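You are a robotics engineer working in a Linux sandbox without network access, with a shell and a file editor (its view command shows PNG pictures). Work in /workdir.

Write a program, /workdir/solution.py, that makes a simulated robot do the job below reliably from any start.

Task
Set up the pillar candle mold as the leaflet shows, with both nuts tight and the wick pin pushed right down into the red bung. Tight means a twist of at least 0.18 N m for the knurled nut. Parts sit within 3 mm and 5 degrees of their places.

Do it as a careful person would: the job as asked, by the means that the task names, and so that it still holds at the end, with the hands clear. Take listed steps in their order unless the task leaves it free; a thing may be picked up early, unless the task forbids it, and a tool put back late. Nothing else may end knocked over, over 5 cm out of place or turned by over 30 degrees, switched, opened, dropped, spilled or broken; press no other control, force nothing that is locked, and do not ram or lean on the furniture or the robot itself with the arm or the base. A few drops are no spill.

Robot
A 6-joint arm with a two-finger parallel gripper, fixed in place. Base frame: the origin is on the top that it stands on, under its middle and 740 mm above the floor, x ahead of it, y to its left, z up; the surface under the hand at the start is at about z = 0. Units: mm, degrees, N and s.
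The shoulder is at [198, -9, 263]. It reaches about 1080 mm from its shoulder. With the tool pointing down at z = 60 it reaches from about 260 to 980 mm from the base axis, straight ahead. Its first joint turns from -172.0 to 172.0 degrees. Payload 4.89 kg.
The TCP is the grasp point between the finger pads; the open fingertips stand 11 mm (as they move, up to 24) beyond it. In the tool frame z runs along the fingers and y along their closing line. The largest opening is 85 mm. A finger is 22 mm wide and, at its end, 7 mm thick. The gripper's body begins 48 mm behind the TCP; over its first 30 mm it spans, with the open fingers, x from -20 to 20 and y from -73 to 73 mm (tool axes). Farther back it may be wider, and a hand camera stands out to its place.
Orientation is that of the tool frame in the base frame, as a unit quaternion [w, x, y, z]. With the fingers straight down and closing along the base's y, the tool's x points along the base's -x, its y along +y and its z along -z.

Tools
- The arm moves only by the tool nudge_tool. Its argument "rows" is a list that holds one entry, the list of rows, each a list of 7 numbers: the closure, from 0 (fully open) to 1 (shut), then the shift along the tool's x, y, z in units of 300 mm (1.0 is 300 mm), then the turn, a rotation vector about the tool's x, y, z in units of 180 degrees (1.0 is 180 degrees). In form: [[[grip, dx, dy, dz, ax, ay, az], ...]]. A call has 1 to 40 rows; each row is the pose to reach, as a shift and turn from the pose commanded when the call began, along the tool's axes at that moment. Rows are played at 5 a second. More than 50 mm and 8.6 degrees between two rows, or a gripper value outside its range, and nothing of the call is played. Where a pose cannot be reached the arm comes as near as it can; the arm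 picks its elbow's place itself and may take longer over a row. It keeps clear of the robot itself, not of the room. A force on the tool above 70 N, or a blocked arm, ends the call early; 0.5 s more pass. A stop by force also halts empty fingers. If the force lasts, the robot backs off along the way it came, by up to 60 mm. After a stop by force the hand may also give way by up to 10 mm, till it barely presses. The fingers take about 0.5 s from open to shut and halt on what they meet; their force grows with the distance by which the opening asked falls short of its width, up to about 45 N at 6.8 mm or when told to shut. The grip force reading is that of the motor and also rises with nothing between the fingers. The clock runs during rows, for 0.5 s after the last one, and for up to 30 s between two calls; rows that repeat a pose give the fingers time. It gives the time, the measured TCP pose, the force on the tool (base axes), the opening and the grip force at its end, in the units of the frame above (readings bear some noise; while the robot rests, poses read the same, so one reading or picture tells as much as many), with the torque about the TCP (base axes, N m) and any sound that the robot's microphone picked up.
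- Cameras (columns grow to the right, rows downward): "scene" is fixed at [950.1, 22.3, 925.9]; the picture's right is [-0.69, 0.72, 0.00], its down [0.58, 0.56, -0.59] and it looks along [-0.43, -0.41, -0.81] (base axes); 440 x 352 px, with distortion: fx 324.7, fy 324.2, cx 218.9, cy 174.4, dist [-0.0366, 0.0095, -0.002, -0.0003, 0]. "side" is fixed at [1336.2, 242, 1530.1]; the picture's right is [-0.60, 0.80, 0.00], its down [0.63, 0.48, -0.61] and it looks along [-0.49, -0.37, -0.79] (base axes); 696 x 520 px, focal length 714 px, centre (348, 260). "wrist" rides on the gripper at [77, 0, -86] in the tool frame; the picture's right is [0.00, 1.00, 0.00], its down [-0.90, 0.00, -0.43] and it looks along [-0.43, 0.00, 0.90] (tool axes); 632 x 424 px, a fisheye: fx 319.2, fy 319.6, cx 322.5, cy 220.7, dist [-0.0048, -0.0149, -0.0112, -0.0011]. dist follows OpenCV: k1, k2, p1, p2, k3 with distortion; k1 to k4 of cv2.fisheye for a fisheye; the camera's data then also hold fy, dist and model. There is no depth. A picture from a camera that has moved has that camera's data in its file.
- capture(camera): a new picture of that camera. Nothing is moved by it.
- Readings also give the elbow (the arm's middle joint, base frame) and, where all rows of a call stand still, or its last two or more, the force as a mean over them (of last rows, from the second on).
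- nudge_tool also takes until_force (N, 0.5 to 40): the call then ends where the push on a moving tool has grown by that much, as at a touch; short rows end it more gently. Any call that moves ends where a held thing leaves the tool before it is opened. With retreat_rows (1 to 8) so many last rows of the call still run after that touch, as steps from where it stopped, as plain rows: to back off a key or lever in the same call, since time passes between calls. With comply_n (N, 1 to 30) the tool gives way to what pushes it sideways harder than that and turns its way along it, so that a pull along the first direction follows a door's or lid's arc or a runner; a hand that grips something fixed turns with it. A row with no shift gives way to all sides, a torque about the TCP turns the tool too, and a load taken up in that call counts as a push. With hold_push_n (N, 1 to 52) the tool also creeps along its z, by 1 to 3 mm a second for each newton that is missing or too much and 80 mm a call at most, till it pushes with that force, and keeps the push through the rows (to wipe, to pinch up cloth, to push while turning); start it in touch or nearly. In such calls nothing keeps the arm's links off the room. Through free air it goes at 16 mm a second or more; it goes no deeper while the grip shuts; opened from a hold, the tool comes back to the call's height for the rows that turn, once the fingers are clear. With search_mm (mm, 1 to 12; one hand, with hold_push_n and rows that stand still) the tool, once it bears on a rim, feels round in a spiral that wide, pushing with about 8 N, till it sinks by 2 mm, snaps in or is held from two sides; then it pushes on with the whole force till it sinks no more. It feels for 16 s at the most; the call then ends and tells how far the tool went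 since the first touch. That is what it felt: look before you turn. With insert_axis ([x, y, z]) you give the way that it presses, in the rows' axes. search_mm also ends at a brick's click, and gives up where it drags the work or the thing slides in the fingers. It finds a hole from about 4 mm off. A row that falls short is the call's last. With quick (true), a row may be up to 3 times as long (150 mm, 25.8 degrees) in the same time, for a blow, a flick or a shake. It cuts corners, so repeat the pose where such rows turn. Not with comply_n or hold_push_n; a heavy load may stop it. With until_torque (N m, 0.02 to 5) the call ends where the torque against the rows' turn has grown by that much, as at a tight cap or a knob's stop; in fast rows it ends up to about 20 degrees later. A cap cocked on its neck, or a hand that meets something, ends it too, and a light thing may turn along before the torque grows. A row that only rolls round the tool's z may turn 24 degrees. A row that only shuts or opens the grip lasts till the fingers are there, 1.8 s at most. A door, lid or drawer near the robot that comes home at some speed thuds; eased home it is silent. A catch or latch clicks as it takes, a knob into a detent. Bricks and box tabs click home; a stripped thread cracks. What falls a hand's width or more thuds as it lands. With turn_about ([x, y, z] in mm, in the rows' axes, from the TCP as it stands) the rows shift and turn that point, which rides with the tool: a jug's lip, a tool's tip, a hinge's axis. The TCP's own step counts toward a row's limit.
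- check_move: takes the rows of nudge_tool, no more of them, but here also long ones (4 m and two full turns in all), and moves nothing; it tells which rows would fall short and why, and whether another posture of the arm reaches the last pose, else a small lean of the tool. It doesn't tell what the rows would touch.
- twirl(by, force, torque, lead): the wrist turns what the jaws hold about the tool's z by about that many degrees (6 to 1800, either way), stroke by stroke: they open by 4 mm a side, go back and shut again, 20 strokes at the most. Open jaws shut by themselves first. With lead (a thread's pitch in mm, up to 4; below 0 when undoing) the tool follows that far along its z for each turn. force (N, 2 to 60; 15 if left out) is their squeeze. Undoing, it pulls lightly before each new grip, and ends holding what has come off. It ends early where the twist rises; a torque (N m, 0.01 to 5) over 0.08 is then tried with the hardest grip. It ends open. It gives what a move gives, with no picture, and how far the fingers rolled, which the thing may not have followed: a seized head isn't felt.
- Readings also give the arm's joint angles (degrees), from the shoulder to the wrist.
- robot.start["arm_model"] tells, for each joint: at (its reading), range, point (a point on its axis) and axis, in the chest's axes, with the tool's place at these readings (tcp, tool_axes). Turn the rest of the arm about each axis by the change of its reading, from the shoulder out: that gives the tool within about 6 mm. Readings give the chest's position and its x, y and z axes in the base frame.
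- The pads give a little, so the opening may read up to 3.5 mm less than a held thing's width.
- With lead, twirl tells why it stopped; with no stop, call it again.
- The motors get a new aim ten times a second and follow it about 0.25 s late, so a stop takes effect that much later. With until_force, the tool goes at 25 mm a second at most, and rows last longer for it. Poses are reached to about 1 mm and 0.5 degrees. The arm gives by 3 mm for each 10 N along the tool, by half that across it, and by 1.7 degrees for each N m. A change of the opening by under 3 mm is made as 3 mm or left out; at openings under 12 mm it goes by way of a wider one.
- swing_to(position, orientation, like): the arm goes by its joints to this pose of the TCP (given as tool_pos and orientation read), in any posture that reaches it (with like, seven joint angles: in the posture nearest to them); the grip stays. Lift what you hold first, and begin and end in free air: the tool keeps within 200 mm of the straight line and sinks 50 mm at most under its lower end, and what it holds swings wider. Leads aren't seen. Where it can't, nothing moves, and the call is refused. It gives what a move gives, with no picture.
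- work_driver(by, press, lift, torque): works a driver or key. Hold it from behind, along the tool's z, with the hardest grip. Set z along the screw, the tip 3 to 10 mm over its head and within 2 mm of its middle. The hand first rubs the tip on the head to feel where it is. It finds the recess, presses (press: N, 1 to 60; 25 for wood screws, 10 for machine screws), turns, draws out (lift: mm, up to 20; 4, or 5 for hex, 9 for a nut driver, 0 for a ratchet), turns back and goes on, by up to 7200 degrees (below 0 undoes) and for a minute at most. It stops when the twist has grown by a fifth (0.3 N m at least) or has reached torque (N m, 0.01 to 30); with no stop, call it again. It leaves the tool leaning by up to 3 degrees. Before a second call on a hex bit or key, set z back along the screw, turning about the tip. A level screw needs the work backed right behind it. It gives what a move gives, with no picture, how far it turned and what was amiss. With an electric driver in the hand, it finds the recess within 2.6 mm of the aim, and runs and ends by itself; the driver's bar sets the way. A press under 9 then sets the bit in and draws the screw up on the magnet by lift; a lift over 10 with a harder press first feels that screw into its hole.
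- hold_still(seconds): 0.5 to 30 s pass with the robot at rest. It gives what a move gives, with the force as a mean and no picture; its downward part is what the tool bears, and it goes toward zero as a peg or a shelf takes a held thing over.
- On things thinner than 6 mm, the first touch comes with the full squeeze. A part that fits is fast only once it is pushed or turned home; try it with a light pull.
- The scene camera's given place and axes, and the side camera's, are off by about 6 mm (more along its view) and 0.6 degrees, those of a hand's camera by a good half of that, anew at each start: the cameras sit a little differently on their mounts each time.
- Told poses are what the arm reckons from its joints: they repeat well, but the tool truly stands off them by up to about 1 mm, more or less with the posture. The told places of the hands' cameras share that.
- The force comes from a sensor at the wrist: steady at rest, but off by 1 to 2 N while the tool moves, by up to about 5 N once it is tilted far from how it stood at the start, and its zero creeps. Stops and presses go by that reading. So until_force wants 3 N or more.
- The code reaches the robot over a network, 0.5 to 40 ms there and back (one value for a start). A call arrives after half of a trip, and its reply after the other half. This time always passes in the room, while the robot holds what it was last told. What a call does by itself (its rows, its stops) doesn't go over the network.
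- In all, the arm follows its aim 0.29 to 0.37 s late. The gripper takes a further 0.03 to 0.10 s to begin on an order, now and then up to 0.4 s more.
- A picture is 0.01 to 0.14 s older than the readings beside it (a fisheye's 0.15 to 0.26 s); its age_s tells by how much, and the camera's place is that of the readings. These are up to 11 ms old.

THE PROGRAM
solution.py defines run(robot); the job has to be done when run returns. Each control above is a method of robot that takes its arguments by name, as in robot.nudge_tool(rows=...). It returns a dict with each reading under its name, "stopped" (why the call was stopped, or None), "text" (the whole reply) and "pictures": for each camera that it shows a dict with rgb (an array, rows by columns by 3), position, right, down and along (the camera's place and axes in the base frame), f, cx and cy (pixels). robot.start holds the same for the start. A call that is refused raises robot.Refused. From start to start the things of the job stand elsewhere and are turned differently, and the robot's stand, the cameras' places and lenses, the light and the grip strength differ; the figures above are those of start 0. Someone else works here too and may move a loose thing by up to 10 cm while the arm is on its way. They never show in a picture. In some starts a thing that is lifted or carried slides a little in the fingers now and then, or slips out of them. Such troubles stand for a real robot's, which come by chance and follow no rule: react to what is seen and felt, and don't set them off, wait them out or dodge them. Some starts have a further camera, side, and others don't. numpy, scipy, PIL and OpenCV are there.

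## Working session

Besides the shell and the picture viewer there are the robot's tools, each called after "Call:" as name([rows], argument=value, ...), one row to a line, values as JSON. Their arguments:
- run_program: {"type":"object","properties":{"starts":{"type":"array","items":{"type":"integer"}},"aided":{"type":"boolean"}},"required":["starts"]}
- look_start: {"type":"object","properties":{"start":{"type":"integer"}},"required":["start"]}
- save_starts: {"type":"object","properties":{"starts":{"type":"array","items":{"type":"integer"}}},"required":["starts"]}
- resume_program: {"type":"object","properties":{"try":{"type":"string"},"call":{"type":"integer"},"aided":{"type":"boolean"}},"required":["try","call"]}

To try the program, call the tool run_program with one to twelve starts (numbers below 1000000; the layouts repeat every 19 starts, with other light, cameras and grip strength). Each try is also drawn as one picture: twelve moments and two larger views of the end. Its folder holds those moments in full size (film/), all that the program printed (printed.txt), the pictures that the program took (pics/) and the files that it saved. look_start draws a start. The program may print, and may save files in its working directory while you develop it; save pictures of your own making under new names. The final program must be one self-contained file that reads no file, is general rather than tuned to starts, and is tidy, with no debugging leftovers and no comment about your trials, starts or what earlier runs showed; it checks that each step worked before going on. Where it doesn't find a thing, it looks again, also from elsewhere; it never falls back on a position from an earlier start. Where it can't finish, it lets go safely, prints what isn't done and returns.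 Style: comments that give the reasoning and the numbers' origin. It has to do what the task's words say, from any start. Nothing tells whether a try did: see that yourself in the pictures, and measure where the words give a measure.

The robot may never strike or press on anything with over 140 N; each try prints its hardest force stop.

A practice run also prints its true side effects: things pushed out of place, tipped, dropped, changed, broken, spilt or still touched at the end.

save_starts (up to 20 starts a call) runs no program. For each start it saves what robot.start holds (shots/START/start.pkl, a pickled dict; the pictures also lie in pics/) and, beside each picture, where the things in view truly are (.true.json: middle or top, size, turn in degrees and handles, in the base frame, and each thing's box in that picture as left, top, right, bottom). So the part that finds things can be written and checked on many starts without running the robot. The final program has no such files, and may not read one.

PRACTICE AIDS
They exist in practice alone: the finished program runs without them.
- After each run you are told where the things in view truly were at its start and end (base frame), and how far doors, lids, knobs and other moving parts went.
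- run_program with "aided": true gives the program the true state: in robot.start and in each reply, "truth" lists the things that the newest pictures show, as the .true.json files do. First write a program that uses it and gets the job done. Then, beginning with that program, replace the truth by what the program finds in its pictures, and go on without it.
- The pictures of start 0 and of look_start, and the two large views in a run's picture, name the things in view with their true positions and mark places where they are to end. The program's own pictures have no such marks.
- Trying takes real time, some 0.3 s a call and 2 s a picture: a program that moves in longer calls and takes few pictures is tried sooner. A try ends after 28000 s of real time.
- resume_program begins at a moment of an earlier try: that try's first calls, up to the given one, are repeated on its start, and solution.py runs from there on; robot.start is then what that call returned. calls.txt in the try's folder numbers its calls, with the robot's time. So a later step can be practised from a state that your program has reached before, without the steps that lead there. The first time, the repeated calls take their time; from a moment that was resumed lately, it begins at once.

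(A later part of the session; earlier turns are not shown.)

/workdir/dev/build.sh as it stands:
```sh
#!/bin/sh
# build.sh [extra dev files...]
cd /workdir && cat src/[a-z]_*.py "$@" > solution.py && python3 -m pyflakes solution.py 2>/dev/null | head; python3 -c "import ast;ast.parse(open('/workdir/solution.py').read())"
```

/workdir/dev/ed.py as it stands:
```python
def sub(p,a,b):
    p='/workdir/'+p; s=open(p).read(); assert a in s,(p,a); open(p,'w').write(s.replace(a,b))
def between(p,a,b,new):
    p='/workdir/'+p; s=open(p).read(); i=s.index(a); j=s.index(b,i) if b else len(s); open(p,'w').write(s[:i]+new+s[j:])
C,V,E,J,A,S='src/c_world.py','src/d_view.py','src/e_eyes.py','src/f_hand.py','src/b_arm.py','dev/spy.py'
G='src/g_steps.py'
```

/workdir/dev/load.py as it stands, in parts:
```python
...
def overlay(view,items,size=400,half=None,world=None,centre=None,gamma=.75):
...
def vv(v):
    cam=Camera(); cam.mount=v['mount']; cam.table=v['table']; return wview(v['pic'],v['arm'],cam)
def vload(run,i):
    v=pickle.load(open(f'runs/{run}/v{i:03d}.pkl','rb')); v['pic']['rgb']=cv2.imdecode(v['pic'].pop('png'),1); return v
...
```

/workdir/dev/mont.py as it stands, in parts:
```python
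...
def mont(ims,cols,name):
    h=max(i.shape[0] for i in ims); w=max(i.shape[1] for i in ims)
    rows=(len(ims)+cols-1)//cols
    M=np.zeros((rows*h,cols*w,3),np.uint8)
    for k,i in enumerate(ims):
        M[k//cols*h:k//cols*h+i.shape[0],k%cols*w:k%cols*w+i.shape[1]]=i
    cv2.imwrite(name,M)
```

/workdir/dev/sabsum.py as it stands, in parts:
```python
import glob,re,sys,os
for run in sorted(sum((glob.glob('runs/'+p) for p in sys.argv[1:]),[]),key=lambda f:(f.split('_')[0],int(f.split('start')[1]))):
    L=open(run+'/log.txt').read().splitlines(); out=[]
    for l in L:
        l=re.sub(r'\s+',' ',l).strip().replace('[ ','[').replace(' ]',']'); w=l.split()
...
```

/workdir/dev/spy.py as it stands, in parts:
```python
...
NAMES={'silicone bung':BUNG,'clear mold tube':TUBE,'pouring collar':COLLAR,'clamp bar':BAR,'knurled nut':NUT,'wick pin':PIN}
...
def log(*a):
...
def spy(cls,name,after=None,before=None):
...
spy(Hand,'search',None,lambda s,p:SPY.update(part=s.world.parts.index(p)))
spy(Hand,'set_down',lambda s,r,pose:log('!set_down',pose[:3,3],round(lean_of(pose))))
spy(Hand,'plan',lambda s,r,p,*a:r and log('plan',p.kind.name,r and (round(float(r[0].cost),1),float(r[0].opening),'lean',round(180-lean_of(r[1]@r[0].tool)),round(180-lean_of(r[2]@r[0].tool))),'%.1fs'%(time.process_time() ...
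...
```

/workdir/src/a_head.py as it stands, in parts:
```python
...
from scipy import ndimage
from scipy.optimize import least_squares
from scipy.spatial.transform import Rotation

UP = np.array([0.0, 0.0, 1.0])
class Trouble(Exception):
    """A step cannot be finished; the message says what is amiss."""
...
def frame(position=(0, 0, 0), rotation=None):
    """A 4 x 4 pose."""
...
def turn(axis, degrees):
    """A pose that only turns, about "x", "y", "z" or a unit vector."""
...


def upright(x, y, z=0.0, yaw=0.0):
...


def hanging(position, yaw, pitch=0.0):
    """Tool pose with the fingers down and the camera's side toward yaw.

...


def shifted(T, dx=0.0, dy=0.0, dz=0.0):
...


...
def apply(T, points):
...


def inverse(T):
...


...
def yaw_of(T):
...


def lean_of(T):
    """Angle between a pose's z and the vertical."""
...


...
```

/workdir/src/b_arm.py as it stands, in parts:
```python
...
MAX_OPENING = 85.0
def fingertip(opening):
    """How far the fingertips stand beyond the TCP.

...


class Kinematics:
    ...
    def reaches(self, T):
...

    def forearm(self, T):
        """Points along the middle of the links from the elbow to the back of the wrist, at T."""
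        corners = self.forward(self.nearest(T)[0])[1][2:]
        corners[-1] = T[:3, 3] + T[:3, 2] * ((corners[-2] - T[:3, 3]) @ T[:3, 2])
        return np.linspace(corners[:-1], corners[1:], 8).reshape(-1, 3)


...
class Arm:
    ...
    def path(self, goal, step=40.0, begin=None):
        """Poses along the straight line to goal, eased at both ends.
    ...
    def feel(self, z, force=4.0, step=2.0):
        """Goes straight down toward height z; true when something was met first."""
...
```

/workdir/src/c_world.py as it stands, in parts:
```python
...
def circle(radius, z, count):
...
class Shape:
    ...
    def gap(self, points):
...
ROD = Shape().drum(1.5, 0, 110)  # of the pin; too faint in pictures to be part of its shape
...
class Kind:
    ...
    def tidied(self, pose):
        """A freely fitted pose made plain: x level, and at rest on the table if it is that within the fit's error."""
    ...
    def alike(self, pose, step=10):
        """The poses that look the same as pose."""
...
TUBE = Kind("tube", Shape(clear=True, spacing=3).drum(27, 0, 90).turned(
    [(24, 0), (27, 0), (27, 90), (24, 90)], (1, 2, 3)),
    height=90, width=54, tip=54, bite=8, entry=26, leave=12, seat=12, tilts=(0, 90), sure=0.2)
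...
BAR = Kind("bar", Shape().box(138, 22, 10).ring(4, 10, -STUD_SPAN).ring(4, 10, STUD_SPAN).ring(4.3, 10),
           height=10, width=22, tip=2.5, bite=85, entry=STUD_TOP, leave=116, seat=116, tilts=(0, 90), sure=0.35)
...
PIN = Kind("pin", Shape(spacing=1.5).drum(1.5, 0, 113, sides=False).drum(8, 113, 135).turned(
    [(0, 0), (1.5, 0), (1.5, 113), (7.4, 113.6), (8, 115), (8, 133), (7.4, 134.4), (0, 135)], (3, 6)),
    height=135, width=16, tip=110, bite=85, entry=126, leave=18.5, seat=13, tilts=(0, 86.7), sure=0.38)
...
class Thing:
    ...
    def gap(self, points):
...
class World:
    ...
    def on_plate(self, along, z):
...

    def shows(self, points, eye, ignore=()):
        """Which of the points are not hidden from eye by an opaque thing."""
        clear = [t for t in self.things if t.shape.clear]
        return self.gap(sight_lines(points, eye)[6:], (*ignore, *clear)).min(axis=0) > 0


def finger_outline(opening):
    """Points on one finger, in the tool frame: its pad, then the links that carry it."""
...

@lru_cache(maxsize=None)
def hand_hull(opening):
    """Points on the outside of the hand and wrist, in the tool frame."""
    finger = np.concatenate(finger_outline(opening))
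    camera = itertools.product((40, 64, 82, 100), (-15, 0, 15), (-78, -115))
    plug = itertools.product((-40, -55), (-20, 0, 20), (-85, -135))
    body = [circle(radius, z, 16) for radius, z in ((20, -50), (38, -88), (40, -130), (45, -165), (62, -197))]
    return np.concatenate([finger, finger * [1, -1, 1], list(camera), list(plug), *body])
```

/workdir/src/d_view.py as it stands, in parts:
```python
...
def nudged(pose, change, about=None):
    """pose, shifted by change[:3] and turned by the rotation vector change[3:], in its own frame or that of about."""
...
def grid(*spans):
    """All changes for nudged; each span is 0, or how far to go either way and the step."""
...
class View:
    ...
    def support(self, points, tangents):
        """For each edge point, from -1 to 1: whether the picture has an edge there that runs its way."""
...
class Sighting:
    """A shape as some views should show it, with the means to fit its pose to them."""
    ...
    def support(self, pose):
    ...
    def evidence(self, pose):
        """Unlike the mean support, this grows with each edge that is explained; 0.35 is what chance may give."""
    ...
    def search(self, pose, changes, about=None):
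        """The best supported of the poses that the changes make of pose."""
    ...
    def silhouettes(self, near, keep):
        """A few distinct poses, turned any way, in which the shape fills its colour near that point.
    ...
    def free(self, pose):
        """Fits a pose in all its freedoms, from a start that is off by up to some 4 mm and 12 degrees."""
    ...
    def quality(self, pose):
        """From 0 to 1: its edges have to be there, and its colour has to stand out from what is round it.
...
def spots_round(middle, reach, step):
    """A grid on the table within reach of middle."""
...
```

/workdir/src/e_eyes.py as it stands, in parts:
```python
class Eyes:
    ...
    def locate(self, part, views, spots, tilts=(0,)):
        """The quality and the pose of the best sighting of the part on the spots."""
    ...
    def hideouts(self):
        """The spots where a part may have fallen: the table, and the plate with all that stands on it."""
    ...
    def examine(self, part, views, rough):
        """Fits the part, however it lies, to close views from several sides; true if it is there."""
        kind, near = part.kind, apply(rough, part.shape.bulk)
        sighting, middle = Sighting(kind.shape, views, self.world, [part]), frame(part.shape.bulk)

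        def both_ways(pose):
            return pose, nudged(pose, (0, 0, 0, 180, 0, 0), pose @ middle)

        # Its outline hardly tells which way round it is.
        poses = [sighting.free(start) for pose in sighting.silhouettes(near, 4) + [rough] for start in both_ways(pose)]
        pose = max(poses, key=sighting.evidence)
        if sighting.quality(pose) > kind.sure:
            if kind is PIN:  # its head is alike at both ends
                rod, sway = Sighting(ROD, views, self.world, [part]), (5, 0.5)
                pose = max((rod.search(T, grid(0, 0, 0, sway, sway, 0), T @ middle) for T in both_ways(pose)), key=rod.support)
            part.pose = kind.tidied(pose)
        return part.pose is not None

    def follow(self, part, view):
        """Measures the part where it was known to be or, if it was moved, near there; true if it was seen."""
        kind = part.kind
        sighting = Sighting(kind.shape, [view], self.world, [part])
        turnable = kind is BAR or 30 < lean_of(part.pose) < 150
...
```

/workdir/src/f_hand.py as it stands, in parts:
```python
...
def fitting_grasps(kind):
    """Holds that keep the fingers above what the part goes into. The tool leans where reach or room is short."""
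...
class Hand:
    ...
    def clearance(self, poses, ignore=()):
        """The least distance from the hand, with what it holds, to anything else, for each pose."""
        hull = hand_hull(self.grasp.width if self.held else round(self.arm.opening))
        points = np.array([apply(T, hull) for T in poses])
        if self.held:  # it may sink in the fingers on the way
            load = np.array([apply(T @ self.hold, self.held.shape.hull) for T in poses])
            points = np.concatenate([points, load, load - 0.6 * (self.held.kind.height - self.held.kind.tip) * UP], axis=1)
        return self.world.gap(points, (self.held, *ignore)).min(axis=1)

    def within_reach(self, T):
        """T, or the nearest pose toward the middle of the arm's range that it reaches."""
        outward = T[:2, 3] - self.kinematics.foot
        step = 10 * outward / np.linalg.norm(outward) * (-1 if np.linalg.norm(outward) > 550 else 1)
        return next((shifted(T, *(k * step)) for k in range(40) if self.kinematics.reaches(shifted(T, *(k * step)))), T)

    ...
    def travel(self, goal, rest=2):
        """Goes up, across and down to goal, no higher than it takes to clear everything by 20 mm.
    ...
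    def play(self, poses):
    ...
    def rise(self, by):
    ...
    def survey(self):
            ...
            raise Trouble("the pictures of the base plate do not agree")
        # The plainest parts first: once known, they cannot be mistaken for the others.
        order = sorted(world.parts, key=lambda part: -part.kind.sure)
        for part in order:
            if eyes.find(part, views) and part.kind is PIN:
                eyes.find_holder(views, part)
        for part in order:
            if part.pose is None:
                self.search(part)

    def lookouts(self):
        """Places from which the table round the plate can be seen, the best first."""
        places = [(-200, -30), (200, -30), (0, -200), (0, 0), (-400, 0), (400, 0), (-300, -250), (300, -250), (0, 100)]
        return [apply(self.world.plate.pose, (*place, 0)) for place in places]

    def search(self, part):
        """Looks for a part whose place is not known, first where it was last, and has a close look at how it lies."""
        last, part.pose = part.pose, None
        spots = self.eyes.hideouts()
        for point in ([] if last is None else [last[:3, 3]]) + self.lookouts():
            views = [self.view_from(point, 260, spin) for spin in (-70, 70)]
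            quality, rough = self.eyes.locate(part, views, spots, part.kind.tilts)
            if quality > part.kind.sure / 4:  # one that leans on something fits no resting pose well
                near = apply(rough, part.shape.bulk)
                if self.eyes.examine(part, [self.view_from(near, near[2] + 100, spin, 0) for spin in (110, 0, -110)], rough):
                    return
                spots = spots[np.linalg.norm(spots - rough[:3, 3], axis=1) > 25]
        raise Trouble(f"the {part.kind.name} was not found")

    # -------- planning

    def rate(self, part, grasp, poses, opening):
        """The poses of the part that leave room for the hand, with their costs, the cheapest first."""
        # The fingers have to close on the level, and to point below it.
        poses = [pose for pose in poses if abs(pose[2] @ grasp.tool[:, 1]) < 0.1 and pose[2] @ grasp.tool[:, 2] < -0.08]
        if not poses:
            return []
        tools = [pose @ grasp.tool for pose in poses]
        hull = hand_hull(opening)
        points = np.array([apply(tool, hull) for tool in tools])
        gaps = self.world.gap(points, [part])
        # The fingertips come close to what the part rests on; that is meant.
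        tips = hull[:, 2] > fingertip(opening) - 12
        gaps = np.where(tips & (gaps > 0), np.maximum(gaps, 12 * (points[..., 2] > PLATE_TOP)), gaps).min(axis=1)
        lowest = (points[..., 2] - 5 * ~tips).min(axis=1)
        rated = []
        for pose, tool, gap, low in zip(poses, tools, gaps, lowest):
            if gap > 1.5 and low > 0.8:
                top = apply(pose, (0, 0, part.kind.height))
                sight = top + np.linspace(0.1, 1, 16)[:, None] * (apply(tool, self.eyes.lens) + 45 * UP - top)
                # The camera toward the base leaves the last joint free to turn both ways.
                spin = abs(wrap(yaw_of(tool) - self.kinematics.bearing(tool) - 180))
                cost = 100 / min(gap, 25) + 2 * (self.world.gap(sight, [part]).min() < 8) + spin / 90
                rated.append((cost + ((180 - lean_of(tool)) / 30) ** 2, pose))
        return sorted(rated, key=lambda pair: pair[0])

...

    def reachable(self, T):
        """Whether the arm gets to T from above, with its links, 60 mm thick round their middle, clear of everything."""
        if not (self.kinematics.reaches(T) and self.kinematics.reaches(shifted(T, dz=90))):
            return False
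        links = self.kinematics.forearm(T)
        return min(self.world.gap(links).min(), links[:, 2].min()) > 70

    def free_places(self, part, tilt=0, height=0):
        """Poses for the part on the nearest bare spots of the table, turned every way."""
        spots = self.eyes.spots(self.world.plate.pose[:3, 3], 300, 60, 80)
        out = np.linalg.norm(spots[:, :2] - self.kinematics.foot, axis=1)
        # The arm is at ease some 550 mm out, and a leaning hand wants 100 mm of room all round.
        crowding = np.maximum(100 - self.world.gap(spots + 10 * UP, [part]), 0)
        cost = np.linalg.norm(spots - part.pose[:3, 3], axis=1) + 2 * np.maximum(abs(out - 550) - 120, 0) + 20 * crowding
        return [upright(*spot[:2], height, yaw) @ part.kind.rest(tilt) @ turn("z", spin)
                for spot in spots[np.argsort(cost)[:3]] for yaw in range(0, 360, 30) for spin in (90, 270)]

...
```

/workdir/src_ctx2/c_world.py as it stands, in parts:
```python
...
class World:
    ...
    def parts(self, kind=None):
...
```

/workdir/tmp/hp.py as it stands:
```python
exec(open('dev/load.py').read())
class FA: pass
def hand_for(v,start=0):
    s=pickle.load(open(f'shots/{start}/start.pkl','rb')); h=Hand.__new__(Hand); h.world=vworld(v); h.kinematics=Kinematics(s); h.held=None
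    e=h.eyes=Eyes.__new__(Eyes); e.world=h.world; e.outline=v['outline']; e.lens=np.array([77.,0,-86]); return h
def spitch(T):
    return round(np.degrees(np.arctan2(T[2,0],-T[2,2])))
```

```bash
cd /workdir; python3 - <<'E'
exec(open('dev/ed.py').read())
sub('src/a_head.py',"from scipy.optimize import least_squares\n","from scipy.spatial import ConvexHull\n")
sub(A,'''"""Points along the middle of the links from the elbow to the back of the wrist, at T."""''','''"""Points along the middle of each link from the elbow to the back of the wrist, at T."""''')
sub(A,"return np.linspace(corners[:-1], corners[1:], 8).reshape(-1, 3)","return np.linspace(corners[:-1], corners[1:], 8, axis=1)")
sub(C,'''    def shows(self, points, eye, ignore=()):''','''    def spike_gap(self, tools, opening, ignore=()):
        """For each pose, the distance from the hand to the studs and the pin, which could pass between its points."""
        gaps = np.full(len(tools), np.inf)
        for thing in self.known:
            for radius, low, high, x in thing.shape.drums:
                if radius <= 8 and thing not in ignore:
                    spike = apply(thing.pose, np.linspace((x, 0, low), (x, 0, high), 12))
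                    gaps = np.minimum(gaps, hand_gap(np.array([apply(inverse(T), spike) for T in tools]), opening).min(axis=1) - radius)
        return gaps

    def shows(self, points, eye, ignore=()):''')
between(C,"@lru_cache(maxsize=None)\ndef hand_hull",None,'''@lru_cache(maxsize=None)
def hand_pieces(opening):
    """Points on the outside of the fingers, the camera, its plug and the wrist, in the tool frame."""
    fingers = [piece * [1, side, 1] for piece in finger_outline(opening) for side in (-1, 1)]
    camera = np.array(list(itertools.product((40, 64, 82, 100), (-15, 0, 15), (-78, -115))))
    plug = np.array(list(itertools.product((-40, -55), (-20, 0, 20), (-85, -135))))
    rings = [circle(radius, z, 16) for radius, z in ((20, -50), (38, -88), (40, -130), (45, -165), (62, -197))]
    return [*fingers, camera, plug, np.concatenate(rings[:3]), np.concatenate(rings[2:])]


@lru_cache(maxsize=None)
def hand_hull(opening):
    return np.concatenate(hand_pieces(opening))


@lru_cache(maxsize=None)
def hand_faces(opening):
    return [np.unique(ConvexHull(piece).equations.round(4), axis=0) for piece in hand_pieces(opening)]


def hand_gap(points, opening):
    """How far points of the tool frame lie outside the hand, at the least."""
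    return reduce(np.minimum, ((points @ faces[:, :3].T + faces[:, 3]).max(axis=-1) for faces in hand_faces(opening)))


''')
between(J,"        hull = hand_hull(self.grasp.width if","    def within_reach",'''        opening, ignore = self.grasp.width if self.held else round(self.arm.opening), (self.held, *ignore)
        points = np.array([apply(T, hand_hull(opening)) for T in poses])
        if self.held:  # it may sink in the fingers on the way
            load = np.array([apply(T @ self.hold, self.held.shape.hull) for T in poses])
            points = np.concatenate([points, load, load - 0.6 * (self.held.kind.height - self.held.kind.tip) * UP], axis=1)
        return np.minimum(self.world.gap(points, ignore).min(axis=1), self.world.spike_gap(poses, opening, ignore))

''')
sub(J,"        lowest = (points[..., 2]","        gaps = np.minimum(gaps, self.world.spike_gap(tools, opening, [part]))\n        lowest = (points[..., 2]")
between(J,"    def reachable(self, T):","    def free_places",'''    def reachable(self, T):
        """Whether the arm gets to T from above with its links, 50 mm thick round their middle, clear of everything."""
        for pose in (T, shifted(T, dz=100)):
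            if not self.kinematics.reaches(pose):
                return False
            links = self.kinematics.forearm(pose)
            folded = hand_gap(apply(inverse(pose), links[0]), MAX_OPENING).min() < 85  # the hand against the forearm
            if folded or min(self.world.gap(links).min(), links[..., 2].min()) < 70:
                return False
        return True

''')
sub(J,'''                    self.search(part)
                return
        raise Trouble(f"there is no room to take the {part.kind.name}")
''','''                    self.search(part)
                return
        self.rake(part)
        self.search(part)

    def rake(self, part):
        """Draws a part that can't be taken into the open, with the shut fingertips on it. A bar on its side falls flat."""
        arm, body = self.arm, apply(part.pose, part.shape.core)
        arm.opening, options = 0, []
        x, y, z = body.mean(axis=0)
        top = apply(part.pose, part.shape.hull)[:, 2].max() + fingertip(0)
        for yaw, back in itertools.product(yaw_of(part.pose) + np.arange(90, 450, 180 if part.kind is BAR else 30), (0, 180)):
            way, tool = apply(turn("z", yaw), (40, 0, 0)), hanging((x, y, top), yaw + back)
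            room = min(self.clearance([tool, shifted(tool, *way)], [part]))
            if room > 1.5 and self.reachable(tool):
                options.append((min(self.world.gap(body + way, [part]).min(), 40) + min(room, 15), way, tool))
        if not options:
            raise Trouble(f"there is no room to take the {part.kind.name}")
        _, way, tool = max(options, key=lambda option: option[0])
        self.travel(shifted(tool, dz=20))
        if arm.feel(z + fingertip(0), 3, 1):
            arm.play(arm.path(shifted(arm.pose, *way), 6), until_force=20)
        self.rise(30)
''')
between(E,"        kind, near = part.kind, apply(rough","        return part.pose is not None",'''        kind, near = part.kind, apply(rough, part.shape.bulk)
        sighting, middle = Sighting(kind.shape, views, self.world, [part]), frame(part.shape.bulk)

        def both_ways(pose):
            """An outline hardly tells which way round the part is."""
            return pose, nudged(pose, (0, 0, 0, 180, 0, 0), pose @ middle)

        starts = [start for pose in sighting.silhouettes(near, 4) for start in both_ways(pose)]
        starts += [sighting.search(pose, grid((12, 2), (12, 2), (20, 2.5), 0, 0, 0), frame(near)) for pose in both_ways(rough)]
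        pose = max((sighting.free(start) for start in starts), key=sighting.evidence)
        # Mostly it just rests on the table; that is believed unless the free fit is clearly better.
        resting = self.locate(part, views, spots_round(near, 40, 2), kind.tilts)[1]
        if resting is not None and sighting.evidence(resting) > 0.9 * sighting.evidence(pose):
            pose = resting
        if sighting.quality(pose) > 0.6 * kind.sure:
            if kind is PIN:  # its head is alike at both ends
                rod, sway = Sighting(ROD, views, self.world, [part]), (5, 0.5)
                pose = max((rod.search(T, grid(0, 0, 0, sway, sway, 0), T @ middle) for T in both_ways(pose)), key=rod.support)
            part.pose = kind.tidied(pose)
''')
sub(S,"spy(Hand,'set_down'","spy(Hand,'rake',lambda s,r,p:log('!set_down rake'))\nspy(Hand,'set_down'")
E
cat > tmp/ex.py <<'E'
exec(open('tmp/hp.py').read())
def examines(pats):
    for run in sorted(sum((glob.glob('runs/'+p) for p in pats),[])):
        for l in open(run+'/log.txt'):
            if '!examine' in l:
                i=int(re.search(r' v(\d+)',l)[1]); yield run[5:],i
def truth_of(vs,kind,near):
    ts=[t for v in vs for t in v['truth'] if NAMES.get(t['name']) is kind]
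    return min(ts,key=lambda t:np.linalg.norm(near-t['centre'])) if ts else None
def redo(run,i):
    vs=[vload(run,k) for k in range(i-4,i+1)]; ws=[vv(v) for v in vs]; h=hand_for(vs[-1]); e=h.eyes; part=h.world.parts[vs[-1]['part']]
    q,rough=e.locate(part,ws[:2],e.hideouts(),part.kind.tilts); t0=time.time()
    ok=rough is not None and e.examine(part,ws[2:],rough); return vs,ws,h,part,rough,ok,time.time()-t0
if __name__=='__main__' and len(sys.argv)>1:
    for run,i in examines(sys.argv[1:]):
        vs,ws,h,part,rough,ok,dt=redo(run,i); k=part.kind
        if not ok: print(run,i,k.name,'NO'); continue
        c=apply(part.pose,(0,0,k.height/2)); t=truth_of(vs,k,c); S=Sighting(k.shape,ws[2:],h.world,[part])
        e=np.abs(c-t['centre']).max() if t else -1; dl=abs(lean_of(part.pose)-t['tilt']) if t else -1
        if k in(TUBE,BAR): dl=min(dl,abs(dl-180))
        if os.environ.get('ALL') or e>2.2 or dl>3 or S.quality(part.pose)<k.sure: print(run,i,k.name,'q%.2f s%.2f'%(S.quality(part.pose),S.support(part.pose)),'lean %.0f/%s e%.1f z%.0f %.1fs'%(lean_of(part.pose),t and t['tilt'],e,c[2],dt))
E
sed -i '1s/^/import os\n/' tmp/ex.py; ALL=1 python3 tmp/ex.py '022*'
```

```text
022_start0 14 bung q0.69 s0.88 lean 180/180 e0.6 z9 2.4s
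022_start0 22 bung q0.84 s0.91 lean 0/0 e0.3 z9 2.3s
022_start0 36 tube q0.45 s0.69 lean 0/0 e0.4 z45 2.9s
022_start0 50 collar q0.84 s0.96 lean 0/0 e1.0 z11 3.2s
022_start0 64 bar q0.84 s0.93 lean 0/0 e0.9 z5 3.1s
022_start0 78 nut q0.44 s0.53 lean 90/90 e1.0 z14 1.9s
022_start0 86 nut q0.83 s0.92 lean 0/0 e1.7 z8 2.1s
022_start0 100 nut q0.66 s0.91 lean 0/0 e1.7 z8 1.8s
022_start0 114 pin q0.35 s0.58 lean 87/87 e1.9 z5 1.4s
022_start0 119 pin q0.37 s0.62 lean 87/87 e1.2 z5 1.3s
022_start2 14 bung q0.83 s0.89 lean 180/None e-1.0 z9 2.2s
022_start2 22 bung q0.81 s0.88 lean 0/0 e2.3 z9 2.2s
022_start2 36 tube q0.33 s0.65 lean 0/180 e0.6 z45 2.8s
022_start2 41 tube q0.14 s0.35 lean 0/180 e2.3 z45 3.1s
022_start2 55 collar q0.81 s0.96 lean 0/0 e1.7 z11 3.5s
022_start2 69 bar q0.81 s0.88 lean 90/90 e1.1 z11 3.2s
022_start4 14 bung q0.80 s0.88 lean 170/168 e1.3 z13 2.5s
022_start9 15 bung q0.84 s0.91 lean 0/0 e1.0 z9 2.5s
022_start9 29 tube q0.36 s0.58 lean 90/90 e1.2 z27 2.8s
022_start9 37 tube q0.37 s0.64 lean 0/180 e0.5 z45 3.1s
022_start9 51 collar q0.43 s0.85 lean 14/14 e0.7 z111 2.8s
022_start9 56 collar q0.41 s0.84 lean 14/14 e0.8 z112 2.8s
022_start9 62 collar q0.44 s0.86 lean 14/14 e0.7 z112 2.5s
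022_start9 68 collar q0.44 s0.86 lean 14/14 e0.7 z112 2.6s
```

```bash
cd /workdir; cat > tmp/exv.py <<'E'
import sys; args=sys.argv[1:]; sys.argv=sys.argv[:1]
exec(open('tmp/ex.py').read())
ims=[]
for a in args:
    run,i=a.split(':'); vs,ws,h,part,rough,ok,dt=redo(run,int(i)); pose=part.pose if ok else rough
    if pose is None: ims+=[cv2.resize(w.picture['rgb'][:,104:528,::-1],(260,260)) for w in ws[:3]]; continue
    ims+=[overlay(w,[(part.shape,pose)]+([(ROD,pose)] if part.kind is PIN else []),260) for w in ws[2:]]
mont(ims,6,'tmp/a.png')
E
python3 tmp/exv.py 022_start0:78 022_start0:119 022_start2:41 022_start9:56
```

```text
(no output)
```

View /workdir/tmp/a.png

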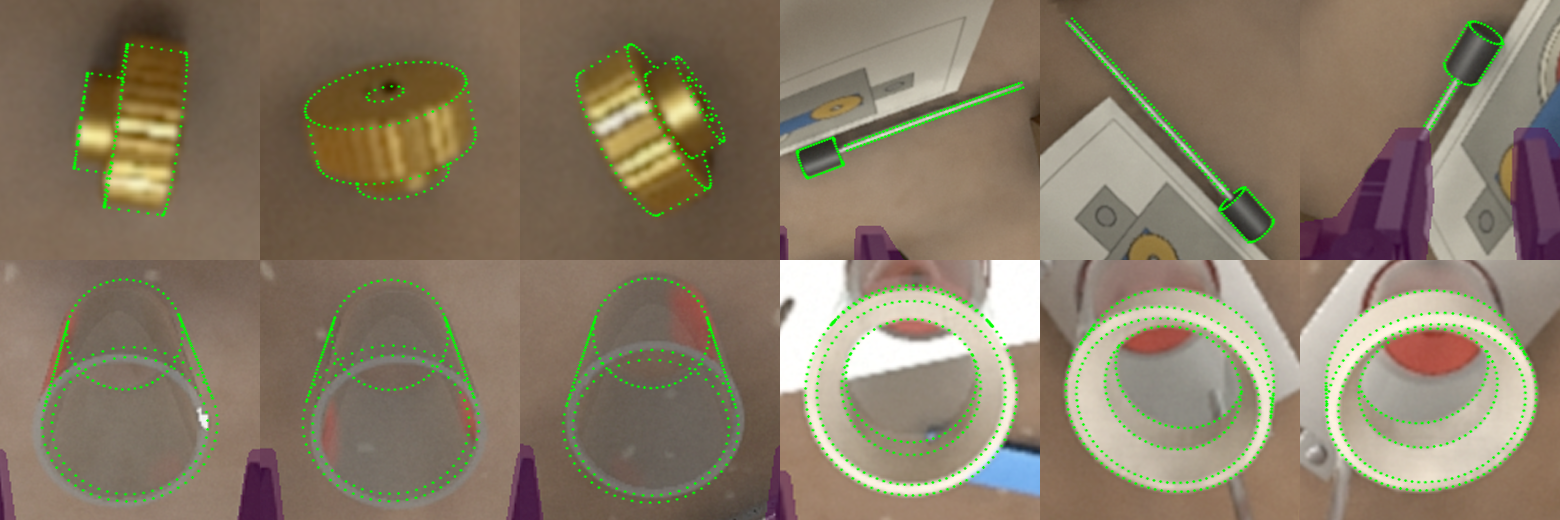

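```bash
cd /workdir; dev/build.sh dev/spy.py dev/sab.py
```

```text
(no output)
```

Call:
run_program(starts=[0,2,4,9,3,5,6,7], aided=true)

```text
start 0: the program ran to its end; ended at 270 s after 121 calls; force stops 0; side effects: none; picture: runs/024_start0/film.png
truly, at the start (base frame, mm): silicone bung middle [733.0, -241.0, 9.0], turned 62.0 degrees; clear mold tube middle [637.0, -203.0, 45.0], turned 74.0 degrees; pouring collar middle [787.0, -344.0, 11.0], turned -18.0 degrees; clamp bar middle [332.0, -263.0, 5.0], turned -173.0 degrees; wick pin middle [401.0, -415.0, 73.0], turned 180.0 degrees; knurled nut middle [483.0, -285.0, 8.0], turned 155.0 degrees; knurled nut middle [339.0, -407.0, 8.0], turned -27.0 degrees; short cream pillar candle middle [33.0, -652.0, 30.0], turned 165.0 degrees; tall cream pillar candle middle [-50.0, -674.0, 40.0], turned -171.0 degrees
truly, at the end (base frame, mm): silicone bung middle [600.0, -334.0, 17.0], turned 135.0 degrees; clear mold tube middle [720.0, -271.0, 27.0], turned 50.0 degrees; pouring collar middle [787.0, -344.0, 11.0], turned -18.0 degrees; clamp bar middle [332.0, -263.0, 5.0], turned -173.0 degrees; wick pin middle [401.0, -415.0, 73.0], turned 180.0 degrees; knurled nut middle [483.0, -285.0, 8.0], turned 155.0 degrees; knurled nut middle [339.0, -407.0, 8.0], turned -27.0 degrees; leaflet middle [666.0, -575.0, 133.0], turned 178.0 degrees
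Not done: there is no room to take the tube

start 2: the program ran to its end; ended at 547 s after 230 calls; force stops 0; side effects: none; picture: runs/024_start2/film.png
truly, at the start (base frame, mm): silicone bung middle [548.0, -70.0, 9.0], turned -20.0 degrees; clear mold tube middle [667.0, -114.0, 45.0], turned 156.0 degrees; pouring collar middle [797.0, -244.0, 11.0], turned 112.0 degrees; clamp bar middle [363.0, -104.0, 5.0], turned 61.0 degrees; wick pin middle [301.0, -315.0, 73.0], turned 180.0 degrees; knurled nut middle [334.0, -216.0, 8.0], turned -23.0 degrees; knurled nut middle [273.0, -364.0, 8.0], turned 56.0 degrees; leaflet middle [550.0, -470.0, 133.0], turned 173.0 degrees
truly, at the end (base frame, mm): silicone bung middle [500.0, -234.0, 17.0], turned 44.0 degrees; clear mold tube middle [511.0, -240.0, 62.0], turned 149.0 degrees; pouring collar middle [797.0, -244.0, 11.0], turned 112.0 degrees; clamp bar middle [363.0, -104.0, 5.0], turned 61.0 degrees; wick pin middle [301.0, -315.0, 73.0], turned 180.0 degrees; knurled nut middle [334.0, -216.0, 8.0], turned -23.0 degrees; knurled nut middle [273.0, -364.0, 8.0], turned 56.0 degrees
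Not done: the arm did not get to [201.  16. 260.]: None

start 4: the program ran to its end; ended at 362 s after 174 calls; force stops 0; side effects: none; picture: runs/024_start4/film.png
truly, at the start (base frame, mm): silicone bung middle [295.0, -351.0, 9.0], turned -97.0 degrees; clear mold tube middle [160.0, -659.0, 45.0], turned 43.0 degrees; pouring collar middle [191.0, -420.0, 11.0], turned -62.0 degrees; clamp bar middle [414.0, -781.0, 5.0], turned 89.0 degrees; wick pin middle [365.0, -749.0, 73.0], turned -90.0 degrees; knurled nut middle [286.0, -708.0, 8.0], turned -56.0 degrees; knurled nut middle [278.0, -919.0, 8.0], turned -128.0 degrees
truly, at the end (base frame, mm): silicone bung middle [284.0, -551.0, 17.0], turned 170.0 degrees; clear mold tube middle [284.0, -550.0, 58.0], turned 62.0 degrees; pouring collar middle [202.0, -359.0, 11.0], turned 46.0 degrees; clamp bar middle [414.0, -781.0, 5.0], turned 89.0 degrees; wick pin middle [365.0, -749.0, 73.0], turned -90.0 degrees; knurled nut middle [286.0, -708.0, 8.0], turned -56.0 degrees; knurled nut middle [278.0, -919.0, 8.0], turned -128.0 degrees
Not done: the arm did not get to [ 202. -359.  260.]: None

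start 9: the program ran to its end; ended at 479 s after 237 calls; force stops 0; side effects: none; picture: runs/024_start9/film.png
truly, at the start (base frame, mm): silicone bung middle [733.0, -187.0, 9.0], turned 103.0 degrees; clear mold tube middle [563.0, -408.0, 45.0], turned 167.0 degrees; pouring collar middle [768.0, -300.0, 11.0], turned 173.0 degrees; clamp bar middle [557.0, -217.0, 5.0], turned 154.0 degrees; wick pin middle [401.0, -415.0, 73.0], turned 180.0 degrees; knurled nut middle [433.0, -219.0, 8.0], turned 145.0 degrees; knurled nut middle [412.0, -318.0, 8.0], turned -175.0 degrees; leaflet middle [525.0, -611.0, 133.0], turned 177.0 degrees
truly, at the end (base frame, mm): silicone bung middle [600.0, -334.0, 17.0], turned -75.0 degrees; clear mold tube middle [600.0, -334.0, 57.0], turned 114.0 degrees; pouring collar middle [601.0, -333.0, 105.0], turned 178.0 degrees; clamp bar middle [557.0, -217.0, 5.0], turned 154.0 degrees; wick pin middle [401.0, -415.0, 73.0], turned 180.0 degrees; knurled nut middle [433.0, -219.0, 8.0], turned 145.0 degrees; knurled nut middle [412.0, -318.0, 8.0], turned -175.0 degrees; leaflet middle [525.0, -611.0, 133.0], turned 177.0 degrees
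Not done: there is no room to take the bar

start 3: the program ran to its end; ended at 576 s after 258 calls; force stops 0; side effects: none; picture: runs/024_start3/film.png
truly, at the start (base frame, mm): silicone bung middle [743.0, -201.0, 9.0], turned 111.0 degrees; clear mold tube middle [500.0, -300.0, 45.0], turned 6.0 degrees; pouring collar middle [730.0, -304.0, 11.0], turned -133.0 degrees; clamp bar middle [569.0, -90.0, 5.0], turned -21.0 degrees; wick pin middle [401.0, -315.0, 73.0], turned 180.0 degrees; knurled nut middle [387.0, -240.0, 8.0], turned 112.0 degrees; knurled nut middle [335.0, -283.0, 8.0], turned 140.0 degrees; short cream pillar candle middle [33.0, -552.0, 30.0], turned 165.0 degrees; leaflet middle [580.0, -524.0, 133.0], turned 179.0 degrees
truly, at the end (base frame, mm): silicone bung middle [599.0, -234.0, 17.0], turned -8.0 degrees; clear mold tube middle [599.0, -233.0, 57.0], turned -124.0 degrees; pouring collar middle [600.0, -234.0, 105.0], turned 164.0 degrees; clamp bar middle [569.0, -90.0, 5.0], turned -21.0 degrees; wick pin middle [399.0, -314.0, 73.0], turned 99.0 degrees; knurled nut middle [387.0, -240.0, 8.0], turned 112.0 degrees; knurled nut middle [335.0, -283.0, 8.0], turned 140.0 degrees; leaflet middle [580.0, -524.0, 133.0], turned 179.0 degrees
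Not done: there is no room to take the bar

start 5: the program ran to its end; ended at 726 s after 291 calls; force stops 0; side effects: none; picture: runs/024_start5/film.png
truly, at the start (base frame, mm): silicone bung middle [508.0, -227.0, 9.0], turned 178.0 degrees; clear mold tube middle [588.0, -313.0, 45.0], turned 100.0 degrees; pouring collar middle [722.0, -308.0, 11.0], turned -160.0 degrees; clamp bar middle [167.0, -261.0, 5.0], turned 53.0 degrees; wick pin middle [201.0, -415.0, 73.0], turned 180.0 degrees; knurled nut middle [291.0, -243.0, 8.0], turned 33.0 degrees; knurled nut middle [270.0, -369.0, 8.0], turned -172.0 degrees
truly, at the end (base frame, mm): silicone bung middle [520.0, -93.0, 9.0], turned -176.0 degrees; clear mold tube middle [588.0, -313.0, 45.0], turned 100.0 degrees; pouring collar middle [722.0, -308.0, 11.0], turned -160.0 degrees; clamp bar middle [167.0, -261.0, 5.0], turned 53.0 degrees; wick pin middle [201.0, -415.0, 73.0], turned 180.0 degrees; knurled nut middle [291.0, -243.0, 8.0], turned 33.0 degrees; knurled nut middle [270.0, -369.0, 8.0], turned -172.0 degrees
Not done: the bung could not be fitted

start 6: the program ran to its end; ended at 92 s after 39 calls; force stops 0; side effects: none; picture: runs/024_start6/film.png
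truly, at the start (base frame, mm): silicone bung middle [427.0, -218.0, 9.0], turned -89.0 degrees; clear mold tube middle [627.0, -164.0, 45.0], turned 141.0 degrees; pouring collar middle [525.0, -298.0, 11.0], turned -179.0 degrees; clamp bar middle [657.0, -436.0, 5.0], turned 163.0 degrees; wick pin middle [788.0, -343.0, 73.0], turned -45.0 degrees; knurled nut middle [665.0, -335.0, 8.0], turned -165.0 degrees; knurled nut middle [826.0, -542.0, 8.0], turned -7.0 degrees; leaflet middle [750.0, -56.0, 133.0], turned -50.0 degrees
truly, at the end (base frame, mm): silicone bung middle [603.0, -273.0, 24.0], turned 104.0 degrees; clear mold tube middle [627.0, -164.0, 45.0], turned 141.0 degrees; pouring collar middle [518.0, -309.0, 11.0], turned -179.0 degrees; clamp bar middle [657.0, -436.0, 5.0], turned 163.0 degrees; wick pin middle [788.0, -343.0, 73.0], turned -45.0 degrees; knurled nut middle [665.0, -335.0, 8.0], turned -165.0 degrees; knurled nut middle [826.0, -542.0, 8.0], turned -7.0 degrees; leaflet middle [750.0, -56.0, 133.0], turned -50.0 degrees
Not done: there is no room to take the bung

start 7: the program ran to its end; ended at 871 s after 429 calls; force stops 0; side effects: mold nut was dropped, not set down; mold nut was dropped, not set down; mold tube was dropped, not set down; picture: runs/024_start7/film.png
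truly, at the start (base frame, mm): silicone bung middle [684.0, -245.0, 9.0], turned 20.0 degrees; clear mold tube middle [863.0, -401.0, 45.0], turned -29.0 degrees; pouring collar middle [813.0, -237.0, 11.0], turned -134.0 degrees; clamp bar middle [582.0, -164.0, 5.0], turned 174.0 degrees; wick pin middle [401.0, -415.0, 73.0], turned 180.0 degrees; knurled nut middle [451.0, -345.0, 8.0], turned -95.0 degrees; knurled nut middle [318.0, -395.0, 8.0], turned -162.0 degrees; short cream pillar candle middle [33.0, -652.0, 30.0], turned 165.0 degrees
truly, at the end (base frame, mm): silicone bung middle [601.0, -334.0, 17.0], turned 176.0 degrees; clear mold tube middle [601.0, -334.0, 57.0], turned -80.0 degrees; pouring collar middle [601.0, -334.0, 105.0], turned 82.0 degrees; clamp bar middle [601.0, -334.0, 121.0], turned 180.0 degrees; wick pin middle [731.0, -391.0, 5.0], turned -106.0 degrees; knurled nut middle [544.0, -334.0, 140.0], turned -142.0 degrees; knurled nut middle [656.0, -334.0, 140.0], turned -114.0 degrees; leaflet middle [536.0, -581.0, 133.0], turned 169.0 degrees
Not done: there is no room to take the pin
```

```bash
cd /workdir; python3 dev/sabsum.py '024*' | sed 's/ None//g' | tr -d '\n' | sed 's/024_/\n/g; s/  */ /g'
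```

```text
start0 FAILED 270 * bung@v14 q0.82 t180/180 e0 >56 bung@v22 q0.84 t0/0 e1 * tube@v36 q0.23 t90/90 e3 {there is no room to take the tube}
start2 FAILED 547 * bung@v14 q0.82 r180 >56 bung@v22 q0.82 t0/0 e2 * tube@v36 q0.35 t0/0 e1 z39 tube@v47 NO[519. -254.5 57.2] z57 tube@v52 NO[467.4 -275.8 27.2] tube@v57 NO[533.6 -247.8 57.2] z57 tube@v62 NO[517.6 -241.1 71.2] z71 tube@v69 NO[478. -252. 82.7] z83 tube@v76 NO[494.4 -248.7 43.2] z43 {the arm did not get to [201. 16. 260.]:}
start3 FAILED 576 * bung@v14 q0.83 t180/180 e2 >56 bung@v22 q0.84 t0/0 e2 * tube@v36 q0.22 t90/90 e2 >90 tube@v44 q0.23 t90/90 e5 >0 tube@v52 q0.34 t180/0 e2 z39 * collar@v66 q0.84 t0/0 e2 {there is no room to take the bar}
start4 FAILED 362 * bung@v14 q0.82 t0/0 e2 * tube@v28 q0.41 t0/0 e1 z39 * collar@v42 q0.62 t180/180 e1 {the collar could not be taken [194. -353.8} {the arm did not get to [202. -359. 260.]:}
start5 FAILED 726 * bung@v14 q0.84 t0/0 e1 >0 bung@v22 q0.85 t0/0 e1 >0 bung@v30 q0.85 t0/0 e1 >0 bung@v38 q0.85 t0/0 e1 >0 bung@v46 q0.85 t0/0 e2 >0 bung@v54 q0.85 t0/0 e2 >0 bung@v62 q0.84 t0/0 e2 >0 bung@v70 q0.84 t0/0 e2 >0 bung@v78 q0.85 t0/0 e2 >0 bung@v86 q0.85 t0/0 e2 >0 bung@v94 q0.85 t0/0 e2 >0 bung@v102 q0.84 t0/0 e1 {the bung could not be fitted [520.3 -93.8}
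start6 FAILED 92 * bung@v14 q0.76 t158/150 e2 {there is no room to take the bung}
start7 FAILED 871 * bung@v17 q0.81 t177/180 e2 >56 bung@v25 q0.76 t0/0 e1 * tube@v39 q0.10 t0/0 e2 z39 * collar@v53 q0.42 t90/90 e3 z33 >47 collar@v61 q0.78 t0/0 e1 * bar@v75 q0.83 t0/0 e1 * nut@v89 q0.51 t0/0 e0 * nut@v103 q0.65 t42/46 e1 >0 nut@v111 q0.81 t0/0 e1 * pin@v125 q0.34 t87/87 e1 {there is no room to take the pin}
start9 FAILED 479 * bung@v15 q0.83 r180 >56 bung@v23 q0.84 t0/0 e1 * tube@v37 q0.38 t90/90 e1 >0 tube@v45 q0.38 r0 z39 * collar@v59 q0.81 t0/0 e1 {there is no room to take the bar}
```

```bash
cd /workdir; cat >> tmp/hp.py <<'E'
def why(h,T):
    K=h.kinematics; out=[]
    for pose in (T,shifted(T,dz=100)):
        links=K.forearm(pose); out.append((int(K.reaches(pose)),round(hand_gap(apply(inverse(pose),links[0]),85).min()),round(h.world.gap(links).min()),round(links[...,2].min())))
    return out
def last(run): return vload(run,len(glob.glob(f'runs/{run}/v*.pkl'))-1)
E
python3 - <<'E'
exec(open('tmp/hp.py').read())
for run,k in (('024_start5',0),('024_start9',3)):
    v=last(run); h=hand_for(v,int(run[9:])); part=h.world.parts[k]; kind=part.kind
    if part.pose is None: part.pose=upright(520,-93)
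    if k==3: h.world.parts[2].pose=h.world.on_plate(0,94)
    g=next(fitting_grasps(kind))
    for nm,poses,op in (('pick',kind.alike(part.pose),g.opening),('goal',kind.alike(h.world.on_plate(0,kind.leave),15),g.width+8)):
        r=h.rate(part,g,poses,op); print(run,nm,len(r),[why(h,p@g.tool) for c,p in r[:3]])
E
tail -3 runs/024_start4/log.txt | cut -c1-150;  grep -B6 -m1 RAISE.*taken runs/024_start4/log.txt | cut -c1-150
```

```text
024_start5 pick 36 [[(1, 82, 218, 270), (1, 82, 289, 370)], [(1, 80, 218, 270), (1, 80, 289, 370)], [(1, 80, 218, 270), (1, 80, 289, 370)]]
024_start5 goal 12 [[(1, 82, 148, 281), (1, 82, 245, 381)], [(1, 82, 148, 281), (1, 82, 246, 381)], [(1, 82, 148, 281), (1, 82, 245, 381)]]
024_start9 pick 2 [[(1, 81, 173, 269), (1, 81, 256, 369)], [(1, 81, 173, 269), (1, 81, 256, 369)]]
024_start9 goal 2 [[(1, 82, 248, 385), (1, 82, 347, 485)], [(1, 82, 248, 385), (1, 82, 347, 485)]]
 354 follow collar True v44 q=0.37,0.36 moved 0.9 err[0.3 0.2 0. ] tilt180/180
 360 RAISE fetch Slipped the collar could not be taken None None [ 194.  -353.8   88.8]
 362 RAISE travel Trouble the arm did not get to [ 202. -359.  260.]: None None None [ 193.9 -353.2  214.7]
 294 in_hand collar v37 q= w 57.50 d [ 0.1 -0.3  0. ] 0.00 err[-1.9 -0.4 -0.6] tilt0/0
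 297 RAISE play Slipped the collar was lost or caught on the way sabotage thud [ 206.7 -435.2  201.1]
 329 !examine collar True v42 q=0.62 rough [ 199.7 -362.7    8.9] 180 q 0.62 0.89 err[ 0.8 -0.2  0. ] tilt180/180 3.3s
 329 plan collar (2.8, 70.4, 'lean', 35, 55) 2.2s
 349 follow collar True v43 q=0.49,0.49 moved 0.3 err[ 1.  -0.4  0. ] tilt180/180
 354 follow collar True v44 q=0.37,0.36 moved 0.9 err[0.3 0.2 0. ] tilt180/180
 360 RAISE fetch Slipped the collar could not be taken None None [ 194.  -353.8   88.8]
```

```bash
cd /workdir; grep -A14 "examine tube True v36" runs/024_start2/log.txt | cut -c1-130 | sed 's/  */ /g'; ALL=1 python3 tmp/ex.py '024_start[037]' | grep tube; python3 tmp/exv.py 024_start0:36 024_start3:44 024_start7:39 024_start2:47 024_start6:14 024_start7:125
```

```text
 277 !examine tube True v36 q=0.35 rough [ 658.1 -190.9 38.7] 0 q 0.35 0.64 err[ 0.8 -0.1 0. ] tilt0/0 2.7s
 277 plan tube (4.0, 68.0, 'lean', 8, 8) 0.4s
 288 follow tube True v37 q=0.22,0.18 moved 0.3 err[1. 0.2 0. ] tilt0/0
 290 follow tube True v38 q=0.25,0.15 moved 0.3 err[ 1.1 -0. 0. ] tilt0/0
 295 in_hand tube v39 q= w 52.80 d [ 0.1 -0.2 0. ] -0.00 err[-1. 0.6 -0.3] tilt0/0
 301 in_hand tube v40 q= w 52.80 d [-0.4 0.3 3. ] -0.00 err[-0.1 0.2 -2. ] tilt2/0
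 304 in_hand tube v41 q= w 52.80 d [ 6.1 -0.4 -0.2] 3.90 err[ 2.4 -0.2 -2.9] tilt2/4
 307 lower tube True foot 29.14 
 338 bear 51.00 from 20.09 to 0.29 [-7.5 4.6 50. ] 
 346 press tube over 6.80 v42 err[-9.8 6. -5. ] tilt14/0
 373 !examine tube False v47 q=0.04 rough [ 519. -254.5 57.2] 90 2.2s
 403 !examine tube False v52 q=0.00 rough [ 467.4 -275.8 27.2] 90 1.4s
 429 !examine tube False v57 q=0.02 rough [ 533.6 -247.8 57.2] 90 2.1s
 457 !examine tube False v62 q=0.06 rough [ 517.6 -241.1 71.2] 90 1.9s
 497 !examine tube False v69 q=0.03 rough [ 478. -252. 82.7] 0 1.8s
024_start0 36 tube q0.23 s0.37 lean 90/90 e2.9 z27 3.5s
024_start3 36 tube q0.22 s0.37 lean 90/90 e1.5 z27 3.5s
024_start3 44 tube q0.23 s0.41 lean 90/90 e5.1 z27 2.8s
024_start3 52 tube q0.34 s0.63 lean 0/180 e1.8 z45 3.5s
024_start7 39 tube q0.10 s0.21 lean 0/0 e2.4 z45 3.2s
```

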